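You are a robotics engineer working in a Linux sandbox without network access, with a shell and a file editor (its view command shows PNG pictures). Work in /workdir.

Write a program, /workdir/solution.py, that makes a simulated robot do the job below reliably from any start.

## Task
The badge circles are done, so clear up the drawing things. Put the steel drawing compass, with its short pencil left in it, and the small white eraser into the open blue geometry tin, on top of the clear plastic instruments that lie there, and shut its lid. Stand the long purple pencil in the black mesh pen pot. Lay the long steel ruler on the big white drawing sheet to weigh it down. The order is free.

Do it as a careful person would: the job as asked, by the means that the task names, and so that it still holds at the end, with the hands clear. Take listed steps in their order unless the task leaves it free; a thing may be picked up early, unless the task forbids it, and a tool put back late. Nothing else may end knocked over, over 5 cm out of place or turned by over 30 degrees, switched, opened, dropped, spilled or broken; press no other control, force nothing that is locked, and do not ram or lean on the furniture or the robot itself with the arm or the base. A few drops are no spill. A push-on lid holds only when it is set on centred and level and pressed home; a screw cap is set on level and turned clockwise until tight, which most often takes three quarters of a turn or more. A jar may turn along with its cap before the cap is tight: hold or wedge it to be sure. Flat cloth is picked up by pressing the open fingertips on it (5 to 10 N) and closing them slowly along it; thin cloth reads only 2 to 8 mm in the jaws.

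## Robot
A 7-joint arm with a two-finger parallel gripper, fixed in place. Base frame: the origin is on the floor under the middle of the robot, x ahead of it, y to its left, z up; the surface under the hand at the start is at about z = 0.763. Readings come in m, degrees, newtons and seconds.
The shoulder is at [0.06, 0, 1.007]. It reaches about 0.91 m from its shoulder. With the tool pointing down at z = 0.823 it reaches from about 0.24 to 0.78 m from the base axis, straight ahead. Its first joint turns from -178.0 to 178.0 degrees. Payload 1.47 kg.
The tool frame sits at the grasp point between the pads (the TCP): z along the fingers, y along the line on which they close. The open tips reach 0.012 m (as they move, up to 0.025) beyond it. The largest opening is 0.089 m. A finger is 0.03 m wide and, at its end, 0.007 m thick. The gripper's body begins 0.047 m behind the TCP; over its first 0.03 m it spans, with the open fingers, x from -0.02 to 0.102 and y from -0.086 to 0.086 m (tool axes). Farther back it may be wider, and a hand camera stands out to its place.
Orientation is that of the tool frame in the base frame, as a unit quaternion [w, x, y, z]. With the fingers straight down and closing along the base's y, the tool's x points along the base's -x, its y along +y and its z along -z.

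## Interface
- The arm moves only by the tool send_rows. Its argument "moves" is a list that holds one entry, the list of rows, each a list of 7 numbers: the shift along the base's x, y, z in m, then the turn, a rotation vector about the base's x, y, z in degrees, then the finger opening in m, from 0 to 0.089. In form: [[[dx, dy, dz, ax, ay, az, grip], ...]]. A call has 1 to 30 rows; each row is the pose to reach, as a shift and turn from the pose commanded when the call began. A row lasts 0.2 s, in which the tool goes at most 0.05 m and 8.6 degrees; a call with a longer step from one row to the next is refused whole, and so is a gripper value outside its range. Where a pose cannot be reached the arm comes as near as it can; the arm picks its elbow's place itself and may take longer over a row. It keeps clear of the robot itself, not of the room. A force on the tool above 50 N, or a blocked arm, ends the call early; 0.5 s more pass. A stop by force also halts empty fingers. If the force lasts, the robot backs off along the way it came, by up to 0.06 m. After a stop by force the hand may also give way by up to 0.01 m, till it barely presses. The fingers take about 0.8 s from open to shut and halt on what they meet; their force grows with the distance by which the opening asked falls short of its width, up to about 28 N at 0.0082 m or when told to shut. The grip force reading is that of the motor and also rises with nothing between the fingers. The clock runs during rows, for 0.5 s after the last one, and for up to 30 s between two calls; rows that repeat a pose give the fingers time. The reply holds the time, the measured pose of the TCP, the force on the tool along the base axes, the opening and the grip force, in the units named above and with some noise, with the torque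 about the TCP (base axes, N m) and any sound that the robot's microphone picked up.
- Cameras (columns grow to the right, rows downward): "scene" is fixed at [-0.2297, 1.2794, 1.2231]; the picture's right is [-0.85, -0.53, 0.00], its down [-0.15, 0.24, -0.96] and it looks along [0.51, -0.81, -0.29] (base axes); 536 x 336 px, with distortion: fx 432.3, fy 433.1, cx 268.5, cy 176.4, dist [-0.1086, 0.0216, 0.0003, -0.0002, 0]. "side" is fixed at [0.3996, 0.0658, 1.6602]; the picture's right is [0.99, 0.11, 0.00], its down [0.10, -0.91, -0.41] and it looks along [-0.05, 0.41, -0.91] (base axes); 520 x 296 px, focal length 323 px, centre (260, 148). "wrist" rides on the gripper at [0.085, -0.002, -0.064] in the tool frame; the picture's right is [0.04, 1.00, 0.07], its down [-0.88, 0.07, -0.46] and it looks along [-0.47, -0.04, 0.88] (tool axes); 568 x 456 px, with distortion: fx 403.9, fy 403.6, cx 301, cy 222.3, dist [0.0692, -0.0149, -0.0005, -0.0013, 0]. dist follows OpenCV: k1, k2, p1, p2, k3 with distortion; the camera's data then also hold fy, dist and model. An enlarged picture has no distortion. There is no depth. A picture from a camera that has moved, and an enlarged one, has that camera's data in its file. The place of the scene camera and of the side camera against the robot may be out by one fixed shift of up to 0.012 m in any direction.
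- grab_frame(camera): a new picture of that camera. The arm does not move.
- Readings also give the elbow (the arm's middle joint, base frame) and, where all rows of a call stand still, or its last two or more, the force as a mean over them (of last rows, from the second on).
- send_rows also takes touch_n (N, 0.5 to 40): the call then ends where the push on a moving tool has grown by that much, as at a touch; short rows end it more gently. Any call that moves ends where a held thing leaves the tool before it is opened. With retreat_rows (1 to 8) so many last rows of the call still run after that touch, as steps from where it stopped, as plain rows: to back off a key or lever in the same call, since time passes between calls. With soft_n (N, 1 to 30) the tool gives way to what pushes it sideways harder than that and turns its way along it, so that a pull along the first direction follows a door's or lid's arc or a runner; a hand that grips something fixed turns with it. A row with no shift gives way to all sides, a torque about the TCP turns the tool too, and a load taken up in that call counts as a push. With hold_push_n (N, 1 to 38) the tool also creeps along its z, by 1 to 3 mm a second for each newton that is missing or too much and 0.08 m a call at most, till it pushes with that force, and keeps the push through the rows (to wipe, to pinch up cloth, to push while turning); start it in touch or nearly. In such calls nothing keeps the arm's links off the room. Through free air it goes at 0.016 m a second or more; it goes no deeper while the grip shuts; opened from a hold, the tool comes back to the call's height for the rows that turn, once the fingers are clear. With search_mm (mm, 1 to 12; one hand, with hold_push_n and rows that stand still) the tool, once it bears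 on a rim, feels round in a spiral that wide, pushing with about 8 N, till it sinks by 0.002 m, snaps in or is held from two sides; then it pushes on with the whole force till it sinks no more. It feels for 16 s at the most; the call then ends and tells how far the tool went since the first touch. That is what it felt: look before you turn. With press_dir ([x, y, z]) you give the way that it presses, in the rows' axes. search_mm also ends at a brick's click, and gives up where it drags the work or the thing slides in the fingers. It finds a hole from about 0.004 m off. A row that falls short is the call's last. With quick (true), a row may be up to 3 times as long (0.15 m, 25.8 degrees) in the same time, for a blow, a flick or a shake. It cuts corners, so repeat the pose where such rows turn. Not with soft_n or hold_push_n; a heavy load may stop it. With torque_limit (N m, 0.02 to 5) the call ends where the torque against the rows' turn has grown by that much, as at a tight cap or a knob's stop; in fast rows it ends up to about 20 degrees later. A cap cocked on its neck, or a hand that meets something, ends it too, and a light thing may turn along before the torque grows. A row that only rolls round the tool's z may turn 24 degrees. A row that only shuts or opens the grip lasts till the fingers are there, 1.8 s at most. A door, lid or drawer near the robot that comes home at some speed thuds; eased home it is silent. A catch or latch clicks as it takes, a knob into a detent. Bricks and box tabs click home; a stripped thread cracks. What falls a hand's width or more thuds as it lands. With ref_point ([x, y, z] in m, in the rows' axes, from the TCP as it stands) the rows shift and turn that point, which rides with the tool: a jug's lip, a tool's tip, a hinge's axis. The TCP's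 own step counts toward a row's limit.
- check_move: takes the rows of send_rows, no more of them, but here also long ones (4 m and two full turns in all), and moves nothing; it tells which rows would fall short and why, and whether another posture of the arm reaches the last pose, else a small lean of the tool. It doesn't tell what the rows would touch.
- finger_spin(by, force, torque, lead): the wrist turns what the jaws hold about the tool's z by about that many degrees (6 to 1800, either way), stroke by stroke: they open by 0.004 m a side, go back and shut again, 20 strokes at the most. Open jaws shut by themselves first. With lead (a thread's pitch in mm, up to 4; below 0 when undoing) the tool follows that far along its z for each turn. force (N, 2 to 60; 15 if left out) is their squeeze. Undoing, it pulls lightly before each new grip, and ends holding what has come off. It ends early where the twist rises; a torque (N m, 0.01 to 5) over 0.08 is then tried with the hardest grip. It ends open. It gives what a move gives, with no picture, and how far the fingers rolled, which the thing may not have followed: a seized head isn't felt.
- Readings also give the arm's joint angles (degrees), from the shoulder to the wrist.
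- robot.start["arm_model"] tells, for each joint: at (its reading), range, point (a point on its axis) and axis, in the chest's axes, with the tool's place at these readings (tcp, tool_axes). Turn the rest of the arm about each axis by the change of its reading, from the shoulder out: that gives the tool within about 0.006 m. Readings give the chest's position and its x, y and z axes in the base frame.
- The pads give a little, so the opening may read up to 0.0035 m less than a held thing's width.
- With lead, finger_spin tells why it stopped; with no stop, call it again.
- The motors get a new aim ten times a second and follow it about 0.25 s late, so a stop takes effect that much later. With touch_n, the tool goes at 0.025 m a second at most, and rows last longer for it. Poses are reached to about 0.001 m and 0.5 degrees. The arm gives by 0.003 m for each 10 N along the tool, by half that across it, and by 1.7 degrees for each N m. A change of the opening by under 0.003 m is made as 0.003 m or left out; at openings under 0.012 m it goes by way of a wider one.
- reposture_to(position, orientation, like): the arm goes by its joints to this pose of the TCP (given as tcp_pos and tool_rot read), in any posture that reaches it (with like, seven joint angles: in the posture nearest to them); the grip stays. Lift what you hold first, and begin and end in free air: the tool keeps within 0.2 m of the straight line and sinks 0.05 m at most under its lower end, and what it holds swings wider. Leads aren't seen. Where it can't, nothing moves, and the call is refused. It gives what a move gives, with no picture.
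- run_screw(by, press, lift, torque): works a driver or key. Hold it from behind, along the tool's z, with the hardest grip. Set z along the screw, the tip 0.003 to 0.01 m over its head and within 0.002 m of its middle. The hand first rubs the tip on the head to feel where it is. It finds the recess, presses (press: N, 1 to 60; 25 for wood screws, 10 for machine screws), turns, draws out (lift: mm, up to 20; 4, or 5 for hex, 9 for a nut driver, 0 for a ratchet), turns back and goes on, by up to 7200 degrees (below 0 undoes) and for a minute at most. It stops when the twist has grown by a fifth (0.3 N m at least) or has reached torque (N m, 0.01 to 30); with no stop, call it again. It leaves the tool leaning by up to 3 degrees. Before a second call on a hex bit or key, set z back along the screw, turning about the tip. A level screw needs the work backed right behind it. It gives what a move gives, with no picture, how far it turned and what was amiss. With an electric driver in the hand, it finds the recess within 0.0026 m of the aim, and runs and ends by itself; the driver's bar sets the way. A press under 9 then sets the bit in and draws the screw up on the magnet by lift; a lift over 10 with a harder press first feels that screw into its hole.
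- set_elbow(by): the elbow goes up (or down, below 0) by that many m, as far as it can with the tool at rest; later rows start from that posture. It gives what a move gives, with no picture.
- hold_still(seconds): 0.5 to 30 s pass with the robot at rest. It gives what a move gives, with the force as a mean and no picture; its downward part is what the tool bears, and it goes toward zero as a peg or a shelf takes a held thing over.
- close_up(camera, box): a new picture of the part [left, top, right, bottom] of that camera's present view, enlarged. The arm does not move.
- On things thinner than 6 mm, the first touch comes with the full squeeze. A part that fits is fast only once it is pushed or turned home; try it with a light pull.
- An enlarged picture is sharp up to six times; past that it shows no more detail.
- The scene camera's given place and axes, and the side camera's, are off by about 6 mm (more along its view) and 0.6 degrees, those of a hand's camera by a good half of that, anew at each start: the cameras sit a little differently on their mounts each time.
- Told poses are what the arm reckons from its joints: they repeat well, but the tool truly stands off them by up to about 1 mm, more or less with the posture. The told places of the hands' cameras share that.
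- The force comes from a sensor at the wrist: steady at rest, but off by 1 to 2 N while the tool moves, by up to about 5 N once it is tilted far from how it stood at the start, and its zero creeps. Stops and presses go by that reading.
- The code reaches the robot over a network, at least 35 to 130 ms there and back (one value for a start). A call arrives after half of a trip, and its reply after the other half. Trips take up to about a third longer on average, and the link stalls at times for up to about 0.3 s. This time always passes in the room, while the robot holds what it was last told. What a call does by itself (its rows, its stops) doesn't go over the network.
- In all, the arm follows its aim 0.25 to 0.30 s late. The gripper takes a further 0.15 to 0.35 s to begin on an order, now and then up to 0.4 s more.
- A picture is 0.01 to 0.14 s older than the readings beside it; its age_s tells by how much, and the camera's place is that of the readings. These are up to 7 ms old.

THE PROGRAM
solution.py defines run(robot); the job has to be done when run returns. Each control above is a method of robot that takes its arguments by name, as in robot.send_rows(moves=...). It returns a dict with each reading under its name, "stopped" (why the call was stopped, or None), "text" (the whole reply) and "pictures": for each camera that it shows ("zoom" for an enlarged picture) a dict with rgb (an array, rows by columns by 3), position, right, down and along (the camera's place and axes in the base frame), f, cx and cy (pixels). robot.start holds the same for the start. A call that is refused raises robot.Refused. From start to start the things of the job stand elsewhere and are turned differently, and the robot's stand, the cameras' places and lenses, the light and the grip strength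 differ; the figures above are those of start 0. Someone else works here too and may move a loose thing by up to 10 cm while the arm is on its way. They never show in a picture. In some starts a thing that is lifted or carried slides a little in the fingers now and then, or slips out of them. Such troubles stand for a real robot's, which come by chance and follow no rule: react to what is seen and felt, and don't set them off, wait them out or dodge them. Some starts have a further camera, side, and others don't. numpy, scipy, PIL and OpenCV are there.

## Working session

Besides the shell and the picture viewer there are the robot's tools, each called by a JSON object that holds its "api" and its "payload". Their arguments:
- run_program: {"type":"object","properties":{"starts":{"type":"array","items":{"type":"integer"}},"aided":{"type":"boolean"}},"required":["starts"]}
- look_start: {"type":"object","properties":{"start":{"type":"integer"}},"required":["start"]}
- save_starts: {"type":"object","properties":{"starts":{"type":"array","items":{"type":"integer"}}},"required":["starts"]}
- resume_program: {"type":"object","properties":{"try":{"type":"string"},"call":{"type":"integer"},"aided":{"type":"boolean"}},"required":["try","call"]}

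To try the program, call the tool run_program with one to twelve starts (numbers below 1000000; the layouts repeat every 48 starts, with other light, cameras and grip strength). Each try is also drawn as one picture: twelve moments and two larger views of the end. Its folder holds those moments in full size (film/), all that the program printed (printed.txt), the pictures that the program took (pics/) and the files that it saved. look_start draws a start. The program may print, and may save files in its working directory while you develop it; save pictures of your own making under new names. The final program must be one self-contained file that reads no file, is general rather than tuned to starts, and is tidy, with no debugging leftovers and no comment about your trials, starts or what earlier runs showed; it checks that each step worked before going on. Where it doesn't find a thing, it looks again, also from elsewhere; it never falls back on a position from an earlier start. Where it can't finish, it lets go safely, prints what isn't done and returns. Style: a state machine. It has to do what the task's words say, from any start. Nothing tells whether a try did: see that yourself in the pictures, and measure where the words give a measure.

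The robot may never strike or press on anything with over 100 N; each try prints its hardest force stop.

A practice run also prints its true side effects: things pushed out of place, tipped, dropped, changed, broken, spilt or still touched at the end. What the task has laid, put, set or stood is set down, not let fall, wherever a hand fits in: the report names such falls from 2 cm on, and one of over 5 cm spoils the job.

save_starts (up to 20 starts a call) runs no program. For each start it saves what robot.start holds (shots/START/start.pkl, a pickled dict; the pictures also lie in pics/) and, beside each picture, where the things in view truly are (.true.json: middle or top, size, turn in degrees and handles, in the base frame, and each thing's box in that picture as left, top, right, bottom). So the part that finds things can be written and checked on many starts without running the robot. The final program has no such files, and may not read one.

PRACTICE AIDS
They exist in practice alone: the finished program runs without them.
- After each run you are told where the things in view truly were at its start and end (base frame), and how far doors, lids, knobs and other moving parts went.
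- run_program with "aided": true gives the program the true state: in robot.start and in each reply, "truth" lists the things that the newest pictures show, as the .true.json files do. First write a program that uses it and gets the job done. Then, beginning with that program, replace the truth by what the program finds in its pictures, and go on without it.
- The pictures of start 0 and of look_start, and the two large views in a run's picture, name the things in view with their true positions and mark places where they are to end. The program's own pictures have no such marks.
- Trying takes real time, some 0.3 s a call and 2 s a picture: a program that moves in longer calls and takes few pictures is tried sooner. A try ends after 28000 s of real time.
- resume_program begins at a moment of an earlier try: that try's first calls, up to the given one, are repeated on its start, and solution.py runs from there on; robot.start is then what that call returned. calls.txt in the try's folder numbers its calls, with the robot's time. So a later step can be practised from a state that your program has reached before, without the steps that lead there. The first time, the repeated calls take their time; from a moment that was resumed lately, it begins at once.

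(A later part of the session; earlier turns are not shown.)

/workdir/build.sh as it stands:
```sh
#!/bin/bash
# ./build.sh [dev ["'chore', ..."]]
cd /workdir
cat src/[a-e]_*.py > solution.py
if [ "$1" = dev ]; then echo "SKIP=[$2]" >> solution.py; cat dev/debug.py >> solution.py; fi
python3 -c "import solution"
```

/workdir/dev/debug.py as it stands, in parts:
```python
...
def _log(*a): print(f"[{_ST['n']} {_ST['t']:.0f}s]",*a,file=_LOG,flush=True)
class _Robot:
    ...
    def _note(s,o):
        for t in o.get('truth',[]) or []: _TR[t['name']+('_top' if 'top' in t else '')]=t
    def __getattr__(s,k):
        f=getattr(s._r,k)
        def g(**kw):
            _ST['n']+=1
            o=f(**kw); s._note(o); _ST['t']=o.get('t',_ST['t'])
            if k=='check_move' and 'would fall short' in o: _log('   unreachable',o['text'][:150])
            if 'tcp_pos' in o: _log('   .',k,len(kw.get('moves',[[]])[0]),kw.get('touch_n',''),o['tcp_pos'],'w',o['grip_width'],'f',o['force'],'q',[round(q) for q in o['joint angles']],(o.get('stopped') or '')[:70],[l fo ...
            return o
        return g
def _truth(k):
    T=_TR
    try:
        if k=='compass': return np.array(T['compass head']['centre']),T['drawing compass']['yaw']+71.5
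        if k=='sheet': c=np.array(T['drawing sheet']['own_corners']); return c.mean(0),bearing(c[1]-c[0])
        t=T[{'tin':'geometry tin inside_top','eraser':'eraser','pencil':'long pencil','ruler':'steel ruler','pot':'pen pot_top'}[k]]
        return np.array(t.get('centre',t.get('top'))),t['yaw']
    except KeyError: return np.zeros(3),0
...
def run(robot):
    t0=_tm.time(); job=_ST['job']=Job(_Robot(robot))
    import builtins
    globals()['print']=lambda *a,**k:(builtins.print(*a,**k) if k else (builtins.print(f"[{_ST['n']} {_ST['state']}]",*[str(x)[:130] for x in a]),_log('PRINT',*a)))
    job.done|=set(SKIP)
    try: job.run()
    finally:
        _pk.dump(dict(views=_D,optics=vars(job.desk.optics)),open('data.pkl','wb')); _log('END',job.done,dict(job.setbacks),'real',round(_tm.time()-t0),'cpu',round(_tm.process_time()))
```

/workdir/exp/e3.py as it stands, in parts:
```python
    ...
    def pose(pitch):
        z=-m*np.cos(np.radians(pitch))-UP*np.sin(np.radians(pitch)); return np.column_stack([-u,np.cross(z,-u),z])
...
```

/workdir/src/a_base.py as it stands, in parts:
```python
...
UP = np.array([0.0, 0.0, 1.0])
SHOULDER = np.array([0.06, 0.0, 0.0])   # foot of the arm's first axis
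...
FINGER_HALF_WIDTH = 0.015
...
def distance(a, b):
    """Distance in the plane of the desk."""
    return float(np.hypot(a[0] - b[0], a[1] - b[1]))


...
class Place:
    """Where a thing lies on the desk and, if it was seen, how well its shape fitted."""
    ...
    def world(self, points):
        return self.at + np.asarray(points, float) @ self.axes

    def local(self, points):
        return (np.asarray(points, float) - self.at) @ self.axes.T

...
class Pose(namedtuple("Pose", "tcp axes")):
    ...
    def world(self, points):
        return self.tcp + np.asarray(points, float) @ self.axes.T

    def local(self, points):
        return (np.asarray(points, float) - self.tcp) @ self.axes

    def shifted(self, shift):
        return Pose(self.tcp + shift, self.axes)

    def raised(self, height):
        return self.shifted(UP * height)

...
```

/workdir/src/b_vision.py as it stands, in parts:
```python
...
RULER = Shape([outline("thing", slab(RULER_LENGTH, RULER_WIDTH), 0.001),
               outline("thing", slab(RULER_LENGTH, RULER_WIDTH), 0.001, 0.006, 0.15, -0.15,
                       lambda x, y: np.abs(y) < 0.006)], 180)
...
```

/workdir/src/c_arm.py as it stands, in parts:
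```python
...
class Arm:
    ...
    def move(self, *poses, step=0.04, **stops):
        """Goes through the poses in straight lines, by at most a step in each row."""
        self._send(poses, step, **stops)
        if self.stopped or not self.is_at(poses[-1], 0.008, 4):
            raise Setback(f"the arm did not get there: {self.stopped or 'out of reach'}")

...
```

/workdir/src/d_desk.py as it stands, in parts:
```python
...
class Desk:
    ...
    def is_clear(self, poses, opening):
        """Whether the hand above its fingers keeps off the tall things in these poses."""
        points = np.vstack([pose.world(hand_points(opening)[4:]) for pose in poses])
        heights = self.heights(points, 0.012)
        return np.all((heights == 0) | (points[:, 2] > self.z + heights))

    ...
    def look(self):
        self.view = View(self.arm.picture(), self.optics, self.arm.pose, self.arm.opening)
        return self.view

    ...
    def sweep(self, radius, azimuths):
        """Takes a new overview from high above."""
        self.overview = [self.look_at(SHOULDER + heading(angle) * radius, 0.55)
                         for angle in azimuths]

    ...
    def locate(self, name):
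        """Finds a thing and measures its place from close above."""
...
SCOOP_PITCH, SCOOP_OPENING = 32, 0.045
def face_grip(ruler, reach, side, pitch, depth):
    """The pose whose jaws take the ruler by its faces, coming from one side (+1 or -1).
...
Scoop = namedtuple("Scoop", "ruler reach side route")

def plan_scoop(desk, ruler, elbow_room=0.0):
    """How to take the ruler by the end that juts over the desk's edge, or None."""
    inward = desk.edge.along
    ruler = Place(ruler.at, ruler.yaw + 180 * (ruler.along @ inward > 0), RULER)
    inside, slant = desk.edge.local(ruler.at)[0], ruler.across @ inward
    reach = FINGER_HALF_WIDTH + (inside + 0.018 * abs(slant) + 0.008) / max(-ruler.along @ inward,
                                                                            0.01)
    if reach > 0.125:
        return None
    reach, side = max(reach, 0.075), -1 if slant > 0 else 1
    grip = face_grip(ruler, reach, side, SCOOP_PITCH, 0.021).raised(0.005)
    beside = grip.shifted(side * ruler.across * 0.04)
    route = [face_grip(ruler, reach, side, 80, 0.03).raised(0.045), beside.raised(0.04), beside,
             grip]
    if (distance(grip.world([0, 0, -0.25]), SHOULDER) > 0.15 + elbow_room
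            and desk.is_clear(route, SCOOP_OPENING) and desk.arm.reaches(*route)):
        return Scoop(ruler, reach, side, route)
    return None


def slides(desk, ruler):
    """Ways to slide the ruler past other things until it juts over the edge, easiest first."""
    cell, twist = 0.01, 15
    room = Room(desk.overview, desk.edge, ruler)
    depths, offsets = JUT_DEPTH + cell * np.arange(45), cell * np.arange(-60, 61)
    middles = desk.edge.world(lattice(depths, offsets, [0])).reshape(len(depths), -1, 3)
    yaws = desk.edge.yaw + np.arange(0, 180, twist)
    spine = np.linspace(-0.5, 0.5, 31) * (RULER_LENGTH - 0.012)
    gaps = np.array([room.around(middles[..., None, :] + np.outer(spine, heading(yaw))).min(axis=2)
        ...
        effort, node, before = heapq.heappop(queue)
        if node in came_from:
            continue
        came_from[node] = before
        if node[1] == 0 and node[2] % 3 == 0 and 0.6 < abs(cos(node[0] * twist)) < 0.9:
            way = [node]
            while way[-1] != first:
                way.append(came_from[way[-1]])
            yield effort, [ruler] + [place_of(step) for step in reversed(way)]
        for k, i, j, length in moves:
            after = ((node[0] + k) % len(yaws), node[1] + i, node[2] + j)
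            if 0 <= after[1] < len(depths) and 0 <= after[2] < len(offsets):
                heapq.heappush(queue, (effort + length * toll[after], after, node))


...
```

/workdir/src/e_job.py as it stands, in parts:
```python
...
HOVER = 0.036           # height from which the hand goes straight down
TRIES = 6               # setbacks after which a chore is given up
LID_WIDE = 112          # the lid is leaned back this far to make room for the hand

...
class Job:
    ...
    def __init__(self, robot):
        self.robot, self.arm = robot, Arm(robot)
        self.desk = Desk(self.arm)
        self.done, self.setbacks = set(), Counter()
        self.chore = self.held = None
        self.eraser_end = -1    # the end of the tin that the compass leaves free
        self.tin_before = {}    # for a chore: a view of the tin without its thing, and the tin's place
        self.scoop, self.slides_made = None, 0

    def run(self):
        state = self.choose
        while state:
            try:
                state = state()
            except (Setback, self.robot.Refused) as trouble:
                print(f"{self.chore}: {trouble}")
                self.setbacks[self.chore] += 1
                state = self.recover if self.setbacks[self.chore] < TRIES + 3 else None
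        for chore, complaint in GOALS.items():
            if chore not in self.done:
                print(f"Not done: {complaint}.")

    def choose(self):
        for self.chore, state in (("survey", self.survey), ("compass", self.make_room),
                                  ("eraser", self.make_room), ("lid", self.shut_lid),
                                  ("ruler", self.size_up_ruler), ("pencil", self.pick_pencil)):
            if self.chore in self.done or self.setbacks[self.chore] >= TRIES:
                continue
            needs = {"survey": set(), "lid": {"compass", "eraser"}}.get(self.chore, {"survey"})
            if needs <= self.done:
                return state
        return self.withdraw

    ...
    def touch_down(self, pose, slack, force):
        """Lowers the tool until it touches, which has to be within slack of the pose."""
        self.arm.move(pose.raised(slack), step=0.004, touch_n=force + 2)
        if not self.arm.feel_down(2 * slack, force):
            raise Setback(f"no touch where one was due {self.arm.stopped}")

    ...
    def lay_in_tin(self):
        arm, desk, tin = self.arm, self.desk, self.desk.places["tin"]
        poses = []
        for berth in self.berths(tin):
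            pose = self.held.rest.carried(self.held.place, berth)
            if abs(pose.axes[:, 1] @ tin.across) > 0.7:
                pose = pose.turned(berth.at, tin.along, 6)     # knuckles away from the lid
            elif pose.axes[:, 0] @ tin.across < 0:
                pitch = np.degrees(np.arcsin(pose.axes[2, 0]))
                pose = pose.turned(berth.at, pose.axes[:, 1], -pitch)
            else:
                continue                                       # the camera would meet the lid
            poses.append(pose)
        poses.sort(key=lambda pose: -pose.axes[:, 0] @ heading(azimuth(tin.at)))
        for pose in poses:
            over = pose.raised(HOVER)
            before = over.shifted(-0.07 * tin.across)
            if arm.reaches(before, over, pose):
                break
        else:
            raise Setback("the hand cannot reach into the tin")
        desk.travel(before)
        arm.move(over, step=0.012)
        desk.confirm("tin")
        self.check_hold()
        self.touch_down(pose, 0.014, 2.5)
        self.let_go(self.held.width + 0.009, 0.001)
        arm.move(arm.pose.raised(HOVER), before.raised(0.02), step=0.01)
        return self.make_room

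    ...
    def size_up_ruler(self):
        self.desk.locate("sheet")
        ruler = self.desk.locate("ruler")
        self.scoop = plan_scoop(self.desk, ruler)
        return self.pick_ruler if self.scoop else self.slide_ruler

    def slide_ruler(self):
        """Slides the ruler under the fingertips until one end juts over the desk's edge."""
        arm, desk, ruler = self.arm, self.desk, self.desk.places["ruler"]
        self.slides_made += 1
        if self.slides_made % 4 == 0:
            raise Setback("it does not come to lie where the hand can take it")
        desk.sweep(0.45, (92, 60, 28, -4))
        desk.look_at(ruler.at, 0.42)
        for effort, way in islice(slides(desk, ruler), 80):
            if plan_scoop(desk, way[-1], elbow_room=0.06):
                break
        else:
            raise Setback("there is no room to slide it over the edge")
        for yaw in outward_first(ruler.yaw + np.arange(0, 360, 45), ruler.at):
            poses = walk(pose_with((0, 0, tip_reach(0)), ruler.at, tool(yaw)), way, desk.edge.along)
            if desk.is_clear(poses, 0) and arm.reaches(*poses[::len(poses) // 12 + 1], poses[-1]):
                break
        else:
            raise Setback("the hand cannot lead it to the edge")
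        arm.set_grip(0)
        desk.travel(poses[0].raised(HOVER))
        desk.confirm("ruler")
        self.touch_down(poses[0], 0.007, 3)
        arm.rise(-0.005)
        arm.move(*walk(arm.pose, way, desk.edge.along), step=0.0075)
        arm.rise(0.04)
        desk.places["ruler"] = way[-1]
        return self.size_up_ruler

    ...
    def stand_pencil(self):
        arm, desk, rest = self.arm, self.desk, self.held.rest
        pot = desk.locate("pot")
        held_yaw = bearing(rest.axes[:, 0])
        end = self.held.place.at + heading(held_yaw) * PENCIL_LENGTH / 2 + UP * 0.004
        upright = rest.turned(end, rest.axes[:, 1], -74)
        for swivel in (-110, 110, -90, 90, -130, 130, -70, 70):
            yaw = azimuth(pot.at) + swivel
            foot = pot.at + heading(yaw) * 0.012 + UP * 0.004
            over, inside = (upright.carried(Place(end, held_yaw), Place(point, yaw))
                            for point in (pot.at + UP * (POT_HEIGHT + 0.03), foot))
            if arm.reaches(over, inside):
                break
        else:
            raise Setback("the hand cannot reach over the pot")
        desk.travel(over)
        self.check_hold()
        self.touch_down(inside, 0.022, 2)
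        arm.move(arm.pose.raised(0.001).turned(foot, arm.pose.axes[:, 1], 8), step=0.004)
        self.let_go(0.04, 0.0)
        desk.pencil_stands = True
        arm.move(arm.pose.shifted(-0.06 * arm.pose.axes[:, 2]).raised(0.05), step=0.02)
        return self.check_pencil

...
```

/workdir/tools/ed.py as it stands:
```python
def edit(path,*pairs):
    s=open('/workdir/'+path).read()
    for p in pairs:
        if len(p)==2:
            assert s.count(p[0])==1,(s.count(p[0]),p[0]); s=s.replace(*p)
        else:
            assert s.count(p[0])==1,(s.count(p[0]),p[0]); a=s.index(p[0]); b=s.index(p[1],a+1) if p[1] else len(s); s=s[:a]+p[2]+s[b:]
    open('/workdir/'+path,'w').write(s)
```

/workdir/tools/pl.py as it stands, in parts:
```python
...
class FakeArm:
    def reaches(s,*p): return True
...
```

View /workdir/tmp/m.png

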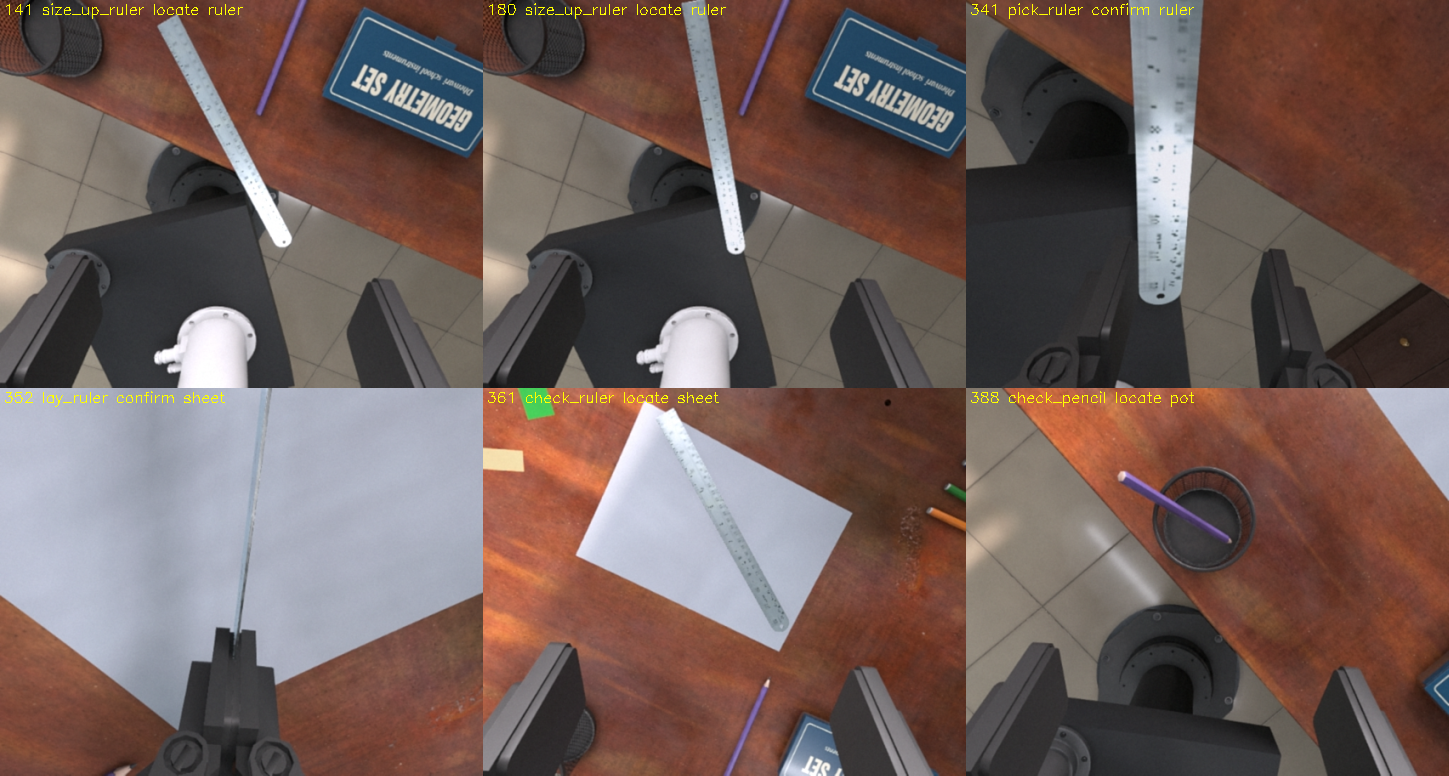

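```bash
cd /workdir && python3 - <<'EOF'
import sys; sys.path.insert(0,'tools')
from ed import edit
edit('src/d_desk.py',
('def plan_scoop(desk, ruler, elbow_room=0.0):','def slides(','''def plan_scoop(desk, ruler, spare=0.0):
    """How to take the ruler by the end that juts over the edge, with room to spare, or None."""
    inward = desk.edge.along
    ruler = Place(ruler.at, ruler.yaw + 180 * (ruler.along @ inward > 0), RULER)
    inside, slant = desk.edge.local(ruler.at)[0], ruler.across @ inward
    to_edge = (inside + 0.018 * abs(slant) + 0.008) / max(-ruler.along @ inward, 0.01)
    reach, side = max(to_edge + FINGER_HALF_WIDTH, 0.075), -1 if slant > 0 else 1
    grip = face_grip(ruler, reach, side, SCOOP_PITCH, 0.021).raised(0.005)
    beside = grip.shifted(side * ruler.across * (0.04 + spare) - UP * spare / 3)
    route = [face_grip(ruler, reach, side, 80, 0.03).raised(0.045), beside.raised(0.04), beside,
             grip]
    if (reach < 0.125 and distance(grip.world([0, 0, -0.25]), SHOULDER) > 0.15 + spare
            and desk.is_clear(route, SCOOP_OPENING) and desk.arm.reaches(*route)):
        return Scoop(ruler, reach, side, route)
    return None


'''),
("            yield effort, [ruler] +","            yield [ruler] +"))
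edit('src/e_job.py',
("TRIES = 6               # setbacks after which a chore is given up\n","ROUNDS = 10             # times that a chore is taken up before it is left undone\nPATIENCE = 40           # setbacks after which the whole job is given up\n"),
("self.done, self.setbacks = set(), Counter()","self.done, self.rounds = set(), Counter()"),
("        self.scoop, self.slides_made = None, 0\n","        self.scoop = None\n"),
("        state = self.choose\n        while state:","        state, setbacks = self.choose, 0\n        while state and setbacks < PATIENCE + 3:"),
("                self.setbacks[self.chore] += 1\n                state = self.recover if self.setbacks[self.chore] < TRIES + 3 else None\n","                state, setbacks = self.recover, setbacks + 1\n"),
("            if self.chore in self.done or self.setbacks[self.chore] >= TRIES:\n                continue\n",""),
("            if needs <= self.done:\n","            if self.chore not in self.done and needs <= self.done and self.rounds[self.chore] < ROUNDS:\n                self.rounds[self.chore] += 1\n"),
("        arm.move(arm.pose.raised(HOVER), before.raised(0.02), step=0.01)\n        return self.make_room","        arm.move(arm.pose.raised(HOVER), before.raised(0.02), step=0.01)\n        return self.choose"),
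('''        self.desk.locate("sheet")
        ruler = self.desk.locate("ruler")''','''        if "sheet" not in self.desk.places:
            self.desk.locate("sheet")
        ruler = self.desk.locate("ruler")'''),
("        self.slides_made += 1\n","        desk.sweep(0.45",""),
('''        for effort, way in islice(slides(desk, ruler), 80):
            if plan_scoop(desk, way[-1], elbow_room=0.06):
''','''        for way in islice(slides(desk, ruler), 100):
            if all(plan_scoop(desk, Place(way[-1].at, way[-1].yaw + lag), 0.02) for lag in (-7, 7)):
'''),
("        desk.places[\"ruler\"] = way[-1]\n        return self.size_up_ruler","        desk.places[\"ruler\"] = way[-1]\n        return self.choose"),
("        self.touch_down(inside, 0.022, 2)\n","        desk.look(); self.robot.grab_frame(camera='scene'); arm.move(inside.raised(0.05), step=0.004, touch_n=4); desk.look() #TEMP\n        self.touch_down(inside, 0.022, 2)\n        desk.look(); self.robot.grab_frame(camera='scene') #TEMP\n"),
)
edit('dev/debug.py',("dict(job.setbacks)","dict(job.rounds)"),
("        for t in o.get('truth',[]) or []: _TR[t['name']+('_top' if 'top' in t else '')]=t\n",
"""        for t in o.get('truth',[]) or []:
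            k=t['name']+('_top' if 'top' in t else ''); old=_TR.get(k); _TR[k]=t
            if old and 'centre' in t and not any(w in k for w in ('compass ','lid','short p','set sq','protr')):
                d=np.subtract(t['centre'],old['centre']); job=_ST.get('job')
                if np.linalg.norm(d)>0.006 and not (job and job.chore in k and (job.held or _ST['state'] in('slide_ruler',))): _log('MOVED',k,d,'now',t['centre'],'tcp',o.get('tcp_pos'),'last seen at call',old['_n'])
            t['_n']=_ST['n']
"""),
("o['force'],'q',","o['force'],_inhand(o),'q',"),
("def _truth(k):","""def _inhand(o):
    job=_ST.get('job')
    if not (job and job.held): return ''
    R=Rotation.from_quat(np.roll(o['tool_rot'],-1)).as_matrix()
    t=_TR.get({'compass':'drawing compass','eraser':'eraser','pencil':'long pencil','ruler':'steel ruler'}[job.chore])
    return 'in hand '+str(np.round((np.array(t['centre'])-o['tcp_pos'])@R*1000))+('' if t['_n']==_ST['n'] else 'OLD')
def _truth(k):"""))
EOF
cat > tools/rep.sh <<'EOF'
#!/bin/bash
# short report of dev runs: tools/rep.sh 016
for d in /workdir/runs/$1_*; do echo "== $(basename $d) $(grep END $d/log.txt | sed 's/END {[^}]*}//' | tr -d \')"; grep 'MOVED\|PRINT' $d/log.txt | cut -c1-170 | head -${2:-8}; done
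EOF
chmod +x tools/rep.sh; ./build.sh dev
```

```text
(no output)
```

{"api": "run_program", "payload": {"starts": [1,4,6,8,9,14,19,26], "aided": true}}

```text
start 1: the program ran to its end; ended at 440 s after 238 calls; force stops 0; side effects: none; picture: runs/016_start1/film.png
truly, at the start (base frame, m): drawing compass middle [0.522, 0.473, 0.759], turned -47.0 degrees; geometry tin inside top [0.507, 0.229, 0.756], turned 58.0 degrees; eraser middle [0.707, 0.289, 0.76], turned 88.0 degrees; geometry tin lid middle [0.468, 0.253, 0.824], turned to 88.8 degrees (shut 0.0, open 115.0); long pencil middle [0.398, 0.364, 0.757], turned 29.0 degrees; pen pot top [0.249, 0.42, 0.758], turned -51.0 degrees; steel ruler middle [0.236, 0.297, 0.754], turned -46.0 degrees; drawing sheet middle [0.372, 0.648, 0.754], its own corners [[0.193, 0.68, 0.754], [0.401, 0.469, 0.754], [0.551, 0.616, 0.754], [0.342, 0.828, 0.754]], 100% lying open; pen pot middle [0.249, 0.42, 0.803], turned -51.0 degrees
truly, at the end (base frame, m): drawing compass middle [0.511, 0.21, 0.763], turned -12.0 degrees; geometry tin inside top [0.511, 0.227, 0.756], turned 60.0 degrees; eraser middle [0.545, 0.282, 0.763], turned -29.0 degrees; geometry tin lid middle [0.514, 0.226, 0.777], turned to -0.0 degrees (shut 0.0, open 115.0); long pencil middle [0.243, 0.431, 0.825], turned -48.0 degrees; pen pot top [0.249, 0.42, 0.758], turned -51.0 degrees; steel ruler middle [0.376, 0.654, 0.755], turned -15.0 degrees; drawing sheet middle [0.372, 0.649, 0.754], its own corners [[0.193, 0.682, 0.754], [0.401, 0.47, 0.754], [0.551, 0.616, 0.754], [0.344, 0.829, 0.754]], 100% lying open; pen pot middle [0.249, 0.42, 0.803], turned -51.0 degrees; compass needle leg middle [0.492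, 0.221, 0.761], turned to 23.6 degrees (shut 6.0, open 90.0); left table drawer middle [0.251, 0.512, 0.659], slid to 0.0 (shut 0.0, open 0.3); compass head middle [0.481, 0.183, 0.763], turned to 11.8 degrees (shut 0.0, open 48.0); geometry tin middle [0.511, 0.227, 0.765], turned 60.0 degrees; protractor middle [0.492, 0.193, 0.757], turned 62.0 degrees; short pencil middle [0.526, 0.219, 0.763], turned 63.0 degrees; set square middle [0.538, 0.273, 0.757], turned 60.0 degrees
truly, parts that move: geometry tin lid turns from 0 (shut) to 115 (open) degrees: 88.8 at the start, -0 to 109.7 on the way, -0 at the end; right table drawer slides from 0 (shut) to 300 (open) mm: 0 at the start, 0 to 0 on the way, 0 at the end; compass head turns from 0 (shut) to 48 (open) degrees: 11.8 at the start, 11.8 to 11.8 on the way, 11.8 at the end; compass needle leg turns from 6 (shut) to 90 (open) degrees: 23.6 at the start, 23.6 to 23.6 on the way, 23.6 at the end; compass clamp nut turns from 0 (shut) to 180 (open) degrees: 0 at the start, 0 to 0 on the way, 0 at the end; left table drawer slides from 0 (shut) to 300 (open) mm: 0 at the start, 0 to 0 on the way, 0 at the end

start 4: the program ran to its end; ended at 379 s after 210 calls; force stops 0; side effects: none; picture: runs/016_start4/film.png
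truly, at the start (base frame, m): drawing compass middle [0.535, 0.464, 0.76], turned -50.0 degrees; geometry tin inside top [0.484, 0.233, 0.757], turned 149.0 degrees; eraser middle [0.629, 0.321, 0.761], turned -179.0 degrees; geometry tin lid middle [0.458, 0.192, 0.825], turned to 92.2 degrees (shut 0.0, open 115.0); long pencil middle [0.364, 0.344, 0.758], turned 83.0 degrees; pen pot top [0.098, 0.48, 0.759], turned 163.0 degrees; steel ruler middle [0.277, 0.313, 0.755], turned 127.0 degrees; drawing sheet middle [0.364, 0.647, 0.755], its own corners [[0.185, 0.679, 0.755], [0.394, 0.467, 0.755], [0.544, 0.615, 0.755], [0.335, 0.826, 0.755]], 100% lying open; protractor middle [0.517, 0.213, 0.757], turned 151.0 degrees; geometry tin middle [0.484, 0.233, 0.766], turned 149.0 degrees; set square middle [0.438, 0.261, 0.757], turned 149.0 degrees; large paper disc middle [0.755, 0.183, 0.755], its own corners [[0.715, 0.183, 0.755], [0.756, 0.144, 0.755], [0.795, 0.184, 0.755], [0.755, 0.224, 0.755]], 100% lying open; right table drawer middle [0.691, 0.081, 0.66], slid to 0.0 (shut 0.0, open 0.3); medium paper disc middle [0.817, 0.117, 0.755], its own corners [[0.789, 0.107, 0.755], [0.828, 0.089, 0.755], [0.844, 0.128, 0.755], [0.806, 0.146, 0.755]], 100% lying open
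truly, at the end (base frame, m): drawing compass middle [0.469, 0.24, 0.763], turned -104.0 degrees; geometry tin inside top [0.485, 0.234, 0.757], turned 149.0 degrees; eraser middle [0.54, 0.203, 0.764], turned -122.0 degrees; geometry tin lid middle [0.486, 0.236, 0.777], turned to -0.0 degrees (shut 0.0, open 115.0); long pencil middle [0.085, 0.482, 0.826], turned -22.0 degrees; pen pot top [0.098, 0.48, 0.759], turned 163.0 degrees; steel ruler middle [0.368, 0.649, 0.756], turned 104.0 degrees; drawing sheet middle [0.365, 0.647, 0.755], its own corners [[0.186, 0.679, 0.755], [0.395, 0.467, 0.755], [0.544, 0.615, 0.755], [0.336, 0.826, 0.755]], 100% lying open; pen pot middle [0.098, 0.48, 0.804], turned 163.0 degrees; left table drawer middle [0.244, 0.51, 0.66], slid to 0.0 (shut 0.0, open 0.3)
truly, parts that move: geometry tin lid turns from 0 (shut) to 115 (open) degrees: 92.2 at the start, -0 to 110.1 on the way, -0 at the end; right table drawer slides from 0 (shut) to 300 (open) mm: 0 at the start, 0 to 0 on the way, 0 at the end; compass head turns from 0 (shut) to 48 (open) degrees: 11.8 at the start, 11.8 to 11.8 on the way, 11.8 at the end; compass needle leg turns from 6 (shut) to 90 (open) degrees: 23.6 at the start, 23.6 to 23.6 on the way, 23.6 at the end; compass clamp nut turns from 0 (shut) to 180 (open) degrees: 0 at the start, 0 to 0 on the way, 0 at the end; left table drawer slides from 0 (shut) to 300 (open) mm: 0 at the start, 0 to 0 on the way, 0 at the end

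start 6: the program ran to its end; ended at 421 s after 244 calls; force stops 0; side effects: none; picture: runs/016_start6/film.png
truly, at the start (base frame, m): drawing compass middle [0.492, 0.483, 0.769], turned -25.0 degrees; geometry tin inside top [0.457, 0.272, 0.765], turned 144.0 degrees; eraser middle [0.588, 0.393, 0.769], turned -117.0 degrees; geometry tin lid middle [0.431, 0.236, 0.833], turned to 88.5 degrees (shut 0.0, open 115.0); long pencil middle [0.25, 0.395, 0.767], turned 120.0 degrees; pen pot top [0.06, 0.511, 0.767], turned -38.0 degrees; steel ruler middle [0.203, 0.346, 0.764], turned -42.0 degrees; drawing sheet middle [0.332, 0.667, 0.763], its own corners [[0.151, 0.689, 0.763], [0.371, 0.49, 0.763], [0.512, 0.645, 0.763], [0.293, 0.845, 0.763]], 100% lying open; compass head middle [0.457, 0.464, 0.769], turned to 11.8 degrees (shut 0.0, open 48.0); compass needle leg middle [0.476, 0.498, 0.767], turned to 23.6 degrees (shut 6.0, open 90.0); pen pot middle [0.06, 0.511, 0.812], turned -38.0 degrees; set square middle [0.415, 0.304, 0.766], turned 144.0 degrees; short pencil middle [0.509, 0.489, 0.769], turned 50.0 degrees; compass clamp nut middle [0.526, 0.496, 0.769], turned to 0.0 degrees (shut 0.0, open 180.0); geometry tin middle [0.457, 0.272, 0.774], turned 144.0 degrees; left table drawer middle [0.219, 0.524, 0.668], slid to 0.0 (shut 0.0, open 0.3)
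truly, at the end (base frame, m): geometry tin inside top [0.458, 0.273, 0.765], turned 144.0 degrees; eraser middle [0.51, 0.237, 0.773], turned -126.0 degrees; geometry tin lid middle [0.459, 0.275, 0.786], turned to -0.0 degrees (shut 0.0, open 115.0); long pencil middle [0.048, 0.514, 0.835], turned -17.0 degrees; pen pot top [0.06, 0.511, 0.767], turned -38.0 degrees; steel ruler middle [0.335, 0.67, 0.764], turned -73.0 degrees; drawing sheet middle [0.331, 0.667, 0.763], its own corners [[0.151, 0.689, 0.763], [0.371, 0.49, 0.763], [0.512, 0.645, 0.763], [0.292, 0.845, 0.763]], 100% lying open; pen pot middle [0.06, 0.511, 0.812], turned -38.0 degrees; left table drawer middle [0.219, 0.524, 0.668], slid to 0.0 (shut 0.0, open 0.3)
truly, parts that move: geometry tin lid turns from 0 (shut) to 115 (open) degrees: 88.5 at the start, -0 to 110.1 on the way, -0 at the end; compass head turns from 0 (shut) to 48 (open) degrees: 11.8 at the start, 11.8 to 11.8 on the way, 11.8 at the end; compass needle leg turns from 6 (shut) to 90 (open) degrees: 23.6 at the start, 23.6 to 23.6 on the way, 23.6 at the end; compass clamp nut turns from 0 (shut) to 180 (open) degrees: 0 at the start, 0 to 0 on the way, 0 at the end; left table drawer slides from 0 (shut) to 300 (open) mm: 0 at the start, 0 to 0 on the way, 0 at the end; right table drawer slides from 0 (shut) to 300 (open) mm: 0 at the start, 0 to 0 on the way, 0 at the end

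start 8: the program ran to its end; ended at 473 s after 281 calls; force stops 0; side effects: none; picture: runs/016_start8/film.png
truly, at the start (base frame, m): drawing compass middle [0.64, 0.404, 0.762], turned -39.0 degrees; geometry tin inside top [0.571, 0.183, 0.759], turned 139.0 degrees; eraser middle [0.766, 0.24, 0.763], turned 107.0 degrees; geometry tin lid middle [0.529, 0.135, 0.824], turned to 111.1 degrees (shut 0.0, open 115.0); long pencil middle [0.463, 0.319, 0.761], turned -169.0 degrees; pen pot top [0.173, 0.531, 0.761], turned -127.0 degrees; steel ruler middle [0.407, 0.175, 0.757], turned -54.0 degrees; drawing sheet middle [0.503, 0.598, 0.757], its own corners [[0.329, 0.649, 0.757], [0.512, 0.416, 0.757], [0.677, 0.546, 0.757], [0.494, 0.779, 0.757]], 100% lying open; pen pot middle [0.173, 0.531, 0.806], turned -127.0 degrees
truly, at the end (base frame, m): drawing compass middle [0.558, 0.192, 0.766], turned -113.0 degrees; geometry tin inside top [0.572, 0.183, 0.759], turned 139.0 degrees; eraser middle [0.622, 0.144, 0.766], turned 49.0 degrees; geometry tin lid middle [0.574, 0.186, 0.78], turned to -0.0 degrees (shut 0.0, open 115.0); long pencil middle [0.161, 0.54, 0.831], turned 148.0 degrees; pen pot top [0.173, 0.531, 0.761], turned -127.0 degrees; steel ruler middle [0.512, 0.597, 0.758], turned -81.0 degrees; drawing sheet middle [0.504, 0.598, 0.758], its own corners [[0.33, 0.651, 0.757], [0.512, 0.416, 0.757], [0.678, 0.545, 0.757], [0.495, 0.779, 0.757]], 100% lying open; pen pot middle [0.173, 0.531, 0.806], turned -127.0 degrees; left table drawer middle [0.368, 0.475, 0.662], slid to 0.0 (shut 0.0, open 0.3); paper offcut middle [0.286, 0.784, 0.757], its own corners [[0.247, 0.789, 0.757], [0.315, 0.757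, 0.757], [0.325, 0.779, 0.757], [0.257, 0.811, 0.757]], 100% lying open
truly, parts that move: geometry tin lid turns from 0 (shut) to 115 (open) degrees: 111.1 at the start, -0 to 111.2 on the way, -0 at the end; left table drawer slides from 0 (shut) to 300 (open) mm: 0 at the start, 0 to 0 on the way, 0 at the end; compass head turns from 0 (shut) to 48 (open) degrees: 11.8 at the start, 11.8 to 11.8 on the way, 11.8 at the end; compass needle leg turns from 6 (shut) to 90 (open) degrees: 23.6 at the start, 23.6 to 23.6 on the way, 23.6 at the end; compass clamp nut turns from 0 (shut) to 180 (open) degrees: 0 at the start, 0 to 0 on the way, 0 at the end
[130 slide_ruler] ruler: the ruler has been moved

start 9: the program ran to its end; ended at 375 s after 202 calls; force stops 0; side effects: none; picture: runs/016_start9/film.png
truly, at the start (base frame, m): drawing compass middle [0.57, 0.451, 0.77], turned -37.0 degrees; geometry tin inside top [0.556, 0.174, 0.766], turned 133.0 degrees; eraser middle [0.734, 0.274, 0.77], turned 13.0 degrees; geometry tin lid middle [0.516, 0.136, 0.833], turned to 100.0 degrees (shut 0.0, open 115.0); long pencil middle [0.442, 0.361, 0.768], turned -19.0 degrees; pen pot top [0.191, 0.604, 0.768], turned 81.0 degrees; steel ruler middle [0.178, 0.462, 0.765], turned 123.0 degrees; drawing sheet middle [0.422, 0.637, 0.764], its own corners [[0.245, 0.674, 0.764], [0.446, 0.456, 0.764], [0.6, 0.599, 0.764], [0.399, 0.817, 0.764]], 100% lying open; pen pot middle [0.191, 0.604, 0.813], turned 81.0 degrees; left table drawer middle [0.298, 0.504, 0.669], slid to 0.0 (shut 0.0, open 0.3)
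truly, at the end (base frame, m): drawing compass middle [0.544, 0.185, 0.773], turned -118.0 degrees; geometry tin inside top [0.556, 0.174, 0.766], turned 133.0 degrees; eraser middle [0.602, 0.13, 0.774], turned 44.0 degrees; geometry tin lid middle [0.558, 0.176, 0.787], turned to -0.0 degrees (shut 0.0, open 115.0); long pencil middle [0.183, 0.613, 0.835], turned -34.0 degrees; pen pot top [0.191, 0.604, 0.768], turned 81.0 degrees; steel ruler middle [0.43, 0.638, 0.765], turned 103.0 degrees; drawing sheet middle [0.423, 0.637, 0.765], its own corners [[0.246, 0.676, 0.764], [0.446, 0.457, 0.766], [0.601, 0.598, 0.764], [0.4, 0.817, 0.764]], 100% lying open; pen pot middle [0.191, 0.604, 0.813], turned 81.0 degrees; paper offcut middle [0.191, 0.805, 0.764], its own corners [[0.152, 0.807, 0.764], [0.222, 0.781, 0.764], [0.231, 0.803, 0.764], [0.161, 0.83, 0.764]], 100% lying open; left table drawer middle [0.298, 0.504, 0.669], slid to 0.0 (shut 0.0, open 0.3); paper offcut middle [0.27, 0.861, 0.764], its own corners [[0.257, 0.891, 0.764], [0.252, 0.833, 0.764], [0.282, 0.83, 0.764], [0.288, 0.888, 0.764]], 100% lying open
truly, parts that move: geometry tin lid turns from 0 (shut) to 115 (open) degrees: 100 at the start, -0 to 110.5 on the way, -0 at the end; left table drawer slides from 0 (shut) to 300 (open) mm: 0 at the start, 0 to 0 on the way, 0 at the end; compass head turns from 0 (shut) to 48 (open) degrees: 11.8 at the start, 11.8 to 11.8 on the way, 11.8 at the end; compass needle leg turns from 6 (shut) to 90 (open) degrees: 23.6 at the start, 23.6 to 23.6 on the way, 23.6 at the end; compass clamp nut turns from 0 (shut) to 180 (open) degrees: 0 at the start, 0 to 0 on the way, 0 at the end

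start 14: the program ran to its end; ended at 446 s after 258 calls; force stops 0; side effects: none; picture: runs/016_start14/film.png
truly, at the start (base frame, m): drawing compass middle [0.615, 0.406, 0.765], turned -69.0 degrees; geometry tin inside top [0.51, 0.211, 0.761], turned 130.0 degrees; eraser middle [0.747, 0.234, 0.765], turned 129.0 degrees; geometry tin lid middle [0.47, 0.177, 0.829], turned to 97.5 degrees (shut 0.0, open 115.0); long pencil middle [0.395, 0.317, 0.763], turned -122.0 degrees; pen pot top [0.216, 0.594, 0.763], turned 166.0 degrees; steel ruler middle [0.319, 0.243, 0.76], turned -51.0 degrees; drawing sheet middle [0.477, 0.594, 0.76], its own corners [[0.302, 0.643, 0.76], [0.489, 0.412, 0.76], [0.652, 0.544, 0.76], [0.466, 0.775, 0.76]], 100% lying open; protractor middle [0.535, 0.181, 0.762], turned 132.0 degrees; geometry tin middle [0.51, 0.211, 0.77], turned 130.0 degrees; set square middle [0.477, 0.251, 0.762], turned 130.0 degrees
truly, at the end (base frame, m): drawing compass middle [0.499, 0.222, 0.768], turned -121.0 degrees; geometry tin inside top [0.511, 0.211, 0.761], turned 130.0 degrees; eraser middle [0.553, 0.164, 0.769], turned -140.0 degrees; geometry tin lid middle [0.513, 0.213, 0.782], turned to -0.0 degrees (shut 0.0, open 115.0); long pencil middle [0.196, 0.608, 0.84], turned 145.0 degrees; pen pot top [0.216, 0.594, 0.763], turned 166.0 degrees; steel ruler middle [0.479, 0.595, 0.76], turned -83.0 degrees; drawing sheet middle [0.479, 0.595, 0.76], its own corners [[0.304, 0.642, 0.76], [0.493, 0.413, 0.76], [0.655, 0.547, 0.76], [0.465, 0.776, 0.76]], 100% lying open; pen pot middle [0.216, 0.594, 0.808], turned 166.0 degrees; paper offcut middle [0.258, 0.777, 0.76], its own corners [[0.219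, 0.782, 0.76], [0.287, 0.751, 0.76], [0.297, 0.773, 0.76], [0.229, 0.804, 0.76]], 100% lying open; left table drawer middle [0.344, 0.47, 0.665], slid to 0.0 (shut 0.0, open 0.3); paper offcut middle [0.34, 0.827, 0.76], its own corners [[0.33, 0.859, 0.76], [0.32, 0.802, 0.76], [0.351, 0.796, 0.76], [0.361, 0.853, 0.76]], 100% lying open
truly, parts that move: geometry tin lid turns from 0 (shut) to 115 (open) degrees: 97.5 at the start, -0 to 110.6 on the way, -0 at the end; compass head turns from 0 (shut) to 48 (open) degrees: 11.8 at the start, 11.8 to 11.8 on the way, 11.8 at the end; compass needle leg turns from 6 (shut) to 90 (open) degrees: 23.6 at the start, 23.6 to 23.6 on the way, 23.6 at the end; compass clamp nut turns from 0 (shut) to 180 (open) degrees: 0 at the start, 0 to 0 on the way, 0 at the end; left table drawer slides from 0 (shut) to 300 (open) mm: 0 at the start, 0 to 0 on the way, 0 at the end; glue stick knob turns from 0 (shut) to 180 (open) degrees: -0 at the start, -0 to -0 on the way, -0 at the end

start 19: the program ran to its end; ended at 383 s after 207 calls; force stops 0; side effects: none; picture: runs/016_start19/film.png
truly, at the start (base frame, m): drawing compass middle [0.567, 0.472, 0.772], turned -46.0 degrees; geometry tin inside top [0.526, 0.259, 0.768], turned 139.0 degrees; eraser middle [0.767, 0.332, 0.772], turned 115.0 degrees; geometry tin lid middle [0.49, 0.218, 0.836], turned to 100.0 degrees (shut 0.0, open 115.0); long pencil middle [0.358, 0.42, 0.77], turned -58.0 degrees; pen pot top [0.257, 0.528, 0.77], turned 29.0 degrees; steel ruler middle [0.208, 0.43, 0.767], turned 145.0 degrees; drawing sheet middle [0.42, 0.673, 0.767], its own corners [[0.242, 0.712, 0.767], [0.443, 0.493, 0.767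], [0.597, 0.635, 0.767], [0.397, 0.854, 0.767]], 100% lying open; pen pot middle [0.257, 0.528, 0.815], turned 29.0 degrees; set square middle [0.485, 0.294, 0.769], turned 139.0 degrees; geometry tin middle [0.526, 0.259, 0.777], turned 139.0 degrees; compass head middle [0.527, 0.466, 0.772], turned to 11.8 degrees (shut 0.0, open 48.0); protractor middle [0.555, 0.234, 0.769], turned 141.0 degrees; compass needle leg middle [0.558, 0.491, 0.77], turned to 23.6 degrees (shut 6.0, open 90.0); short pencil middle [0.585, 0.471, 0.772], turned 29.0 degrees
truly, at the end (base frame, m): drawing compass middle [0.512, 0.268, 0.775], turned -112.0 degrees; geometry tin inside top [0.526, 0.26, 0.768], turned 139.0 degrees; eraser middle [0.576, 0.219, 0.776], turned 50.0 degrees; geometry tin lid middle [0.528, 0.262, 0.789], turned to -0.0 degrees (shut 0.0, open 115.0); long pencil middle [0.238, 0.543, 0.847], turned 138.0 degrees; pen pot top [0.257, 0.528, 0.77], turned 29.0 degrees; steel ruler middle [0.424, 0.672, 0.767], turned 100.0 degrees; drawing sheet middle [0.416, 0.673, 0.767], its own corners [[0.24, 0.717, 0.767], [0.434, 0.492, 0.767], [0.593, 0.63, 0.767], [0.398, 0.854, 0.767]], 100% lying open; pen pot middle [0.257, 0.528, 0.815], turned 29.0 degrees; compass head middle [0.492, 0.302, 0.775], turned to 11.8 degrees (shut 0.0, open 48.0); set square middle [0.486, 0.294, 0.769], turned 139.0 degrees; short pencil middle [0.519, 0.251, 0.775], turned -37.0 degrees; geometry tin middle [0.526, 0.26, 0.777], turned 139.0 degrees
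truly, parts that move: geometry tin lid turns from 0 (shut) to 115 (open) degrees: 100 at the start, -0 to 110.2 on the way, -0 at the end; compass head turns from 0 (shut) to 48 (open) degrees: 11.8 at the start, 11.8 to 11.8 on the way, 11.8 at the end; compass needle leg turns from 6 (shut) to 90 (open) degrees: 23.6 at the start, 23.6 to 23.6 on the way, 23.6 at the end; compass clamp nut turns from 0 (shut) to 180 (open) degrees: 0 at the start, 0 to 0 on the way, 0 at the end; stapler arm turns from 0 (shut) to 6 (open) degrees: -0 at the start, -0 to -0 on the way, -0 at the end; glue stick knob turns from 0 (shut) to 180 (open) degrees: -0 at the start, -0 to -0 on the way, -0 at the end; left table drawer slides from 0 (shut) to 300 (open) mm: 0 at the start, 0 to 0 on the way, 0 at the end

start 26: the program ran to its end; ended at 1127 s after 786 calls; force stops 0; side effects: ruler was dropped, not set down; steel ruler was let fall 7 cm into its place; picture: runs/016_start26/film.png
truly, at the start (base frame, m): drawing compass middle [0.597, 0.419, 0.758], turned -27.0 degrees; geometry tin inside top [0.479, 0.159, 0.755], turned 143.0 degrees; eraser middle [0.745, 0.262, 0.759], turned 95.0 degrees; geometry tin lid middle [0.443, 0.112, 0.821], turned to 104.9 degrees (shut 0.0, open 115.0); long pencil middle [0.365, 0.339, 0.756], turned 11.0 degrees; pen pot top [0.128, 0.577, 0.757], turned -49.0 degrees; steel ruler middle [0.158, 0.373, 0.753], turned 139.0 degrees; drawing sheet middle [0.438, 0.617, 0.753], its own corners [[0.261, 0.656, 0.753], [0.461, 0.436, 0.753], [0.616, 0.578, 0.753], [0.416, 0.797, 0.753]], 100% lying open; pen pot middle [0.128, 0.577, 0.802], turned -49.0 degrees; left table drawer middle [0.313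, 0.485, 0.658], slid to 0.0 (shut 0.0, open 0.3); set square middle [0.437, 0.191, 0.755], turned 143.0 degrees
truly, at the end (base frame, m): drawing compass middle [0.597, 0.419, 0.758], turned -27.0 degrees; geometry tin inside top [0.479, 0.159, 0.755], turned 143.0 degrees; eraser middle [0.745, 0.262, 0.759], turned 95.0 degrees; geometry tin lid middle [0.443, 0.112, 0.821], turned to 104.9 degrees (shut 0.0, open 115.0); long pencil middle [0.116, 0.58, 0.824], turned -23.0 degrees; pen pot top [0.128, 0.577, 0.757], turned -49.0 degrees; steel ruler middle [0.451, 0.625, 0.754], turned 100.0 degrees; drawing sheet middle [0.439, 0.618, 0.753], its own corners [[0.261, 0.657, 0.753], [0.461, 0.437, 0.753], [0.616, 0.578, 0.753], [0.416, 0.798, 0.753]], 100% lying open; pen pot middle [0.128, 0.577, 0.802], turned -49.0 degrees; paper offcut middle [0.208, 0.787, 0.753], its own corners [[0.169, 0.789, 0.753], [0.239, 0.762, 0.753], [0.248, 0.785, 0.753], [0.178, 0.812, 0.753]], 100% lying open
truly, parts that move: geometry tin lid turns from 0 (shut) to 115 (open) degrees: 104.9 at the start, 104.9 to 104.9 on the way, 104.9 at the end; left table drawer slides from 0 (shut) to 300 (open) mm: 0 at the start, 0 to 0 on the way, 0 at the end; compass head turns from 0 (shut) to 48 (open) degrees: 11.8 at the start, 11.8 to 11.8 on the way, 11.8 at the end; compass needle leg turns from 6 (shut) to 90 (open) degrees: 23.6 at the start, 23.6 to 23.6 on the way, 23.6 at the end; compass clamp nut turns from 0 (shut) to 180 (open) degrees: 0 at the start, 0 to 0 on the way, 0 at the end
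[25 make_room] compass: it found no way there; nothing moved
[28 make_room] compass: it found no way there; nothing moved
[31 make_room] compass: it found no way there; nothing moved
[34 make_room] compass: it found no way there; nothing moved
[37 make_room] compass: it found no way there; nothing moved
[40 make_room] compass: it found no way there; nothing moved
[43 make_room] compass: it found no way there; nothing moved
[46 make_room] compass: it found no way there; nothing moved
[49 make_room] compass: it found no way there; nothing moved
[52 make_room] compass: it found no way there; nothing moved
[55 make_room] eraser: it found no way there; nothing moved
[58 make_room] eraser: it found no way there; nothing moved
[61 make_room] eraser: it found no way there; nothing moved
[64 make_room] eraser: it found no way there; nothing moved
[67 make_room] eraser: it found no way there; nothing moved
[70 make_room] eraser: it found no way there; nothing moved
[73 make_room] eraser: it found no way there; nothing moved
[76 make_room] eraser: it found no way there; nothing moved
[79 make_room] eraser: it found no way there; nothing moved
[82 make_room] eraser: it found no way there; nothing moved
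[144 lay_ruler] ruler: it slipped from the fingers
[221 size_up_ruler] ruler: the ruler is not to be seen
[297 size_up_ruler] ruler: the ruler is not to be seen
[373 size_up_ruler] ruler: the ruler is not to be seen
[449 size_up_ruler] ruler: the ruler is not to be seen
[523 size_up_ruler] ruler: the ruler is not to be seen
[597 size_up_ruler] ruler: the ruler is not to be seen
[671 size_up_ruler] ruler: the ruler is not to be seen
[747 size_up_ruler] ruler: the ruler is not to be seen
[786 withdraw] Not done: the compass is not in the tin.
[786 withdraw] Not done: the eraser is not in the tin.
[786 withdraw] Not done: the tin's lid is not shut.
[786 withdraw] Not done: the ruler is not on the drawing sheet.
```

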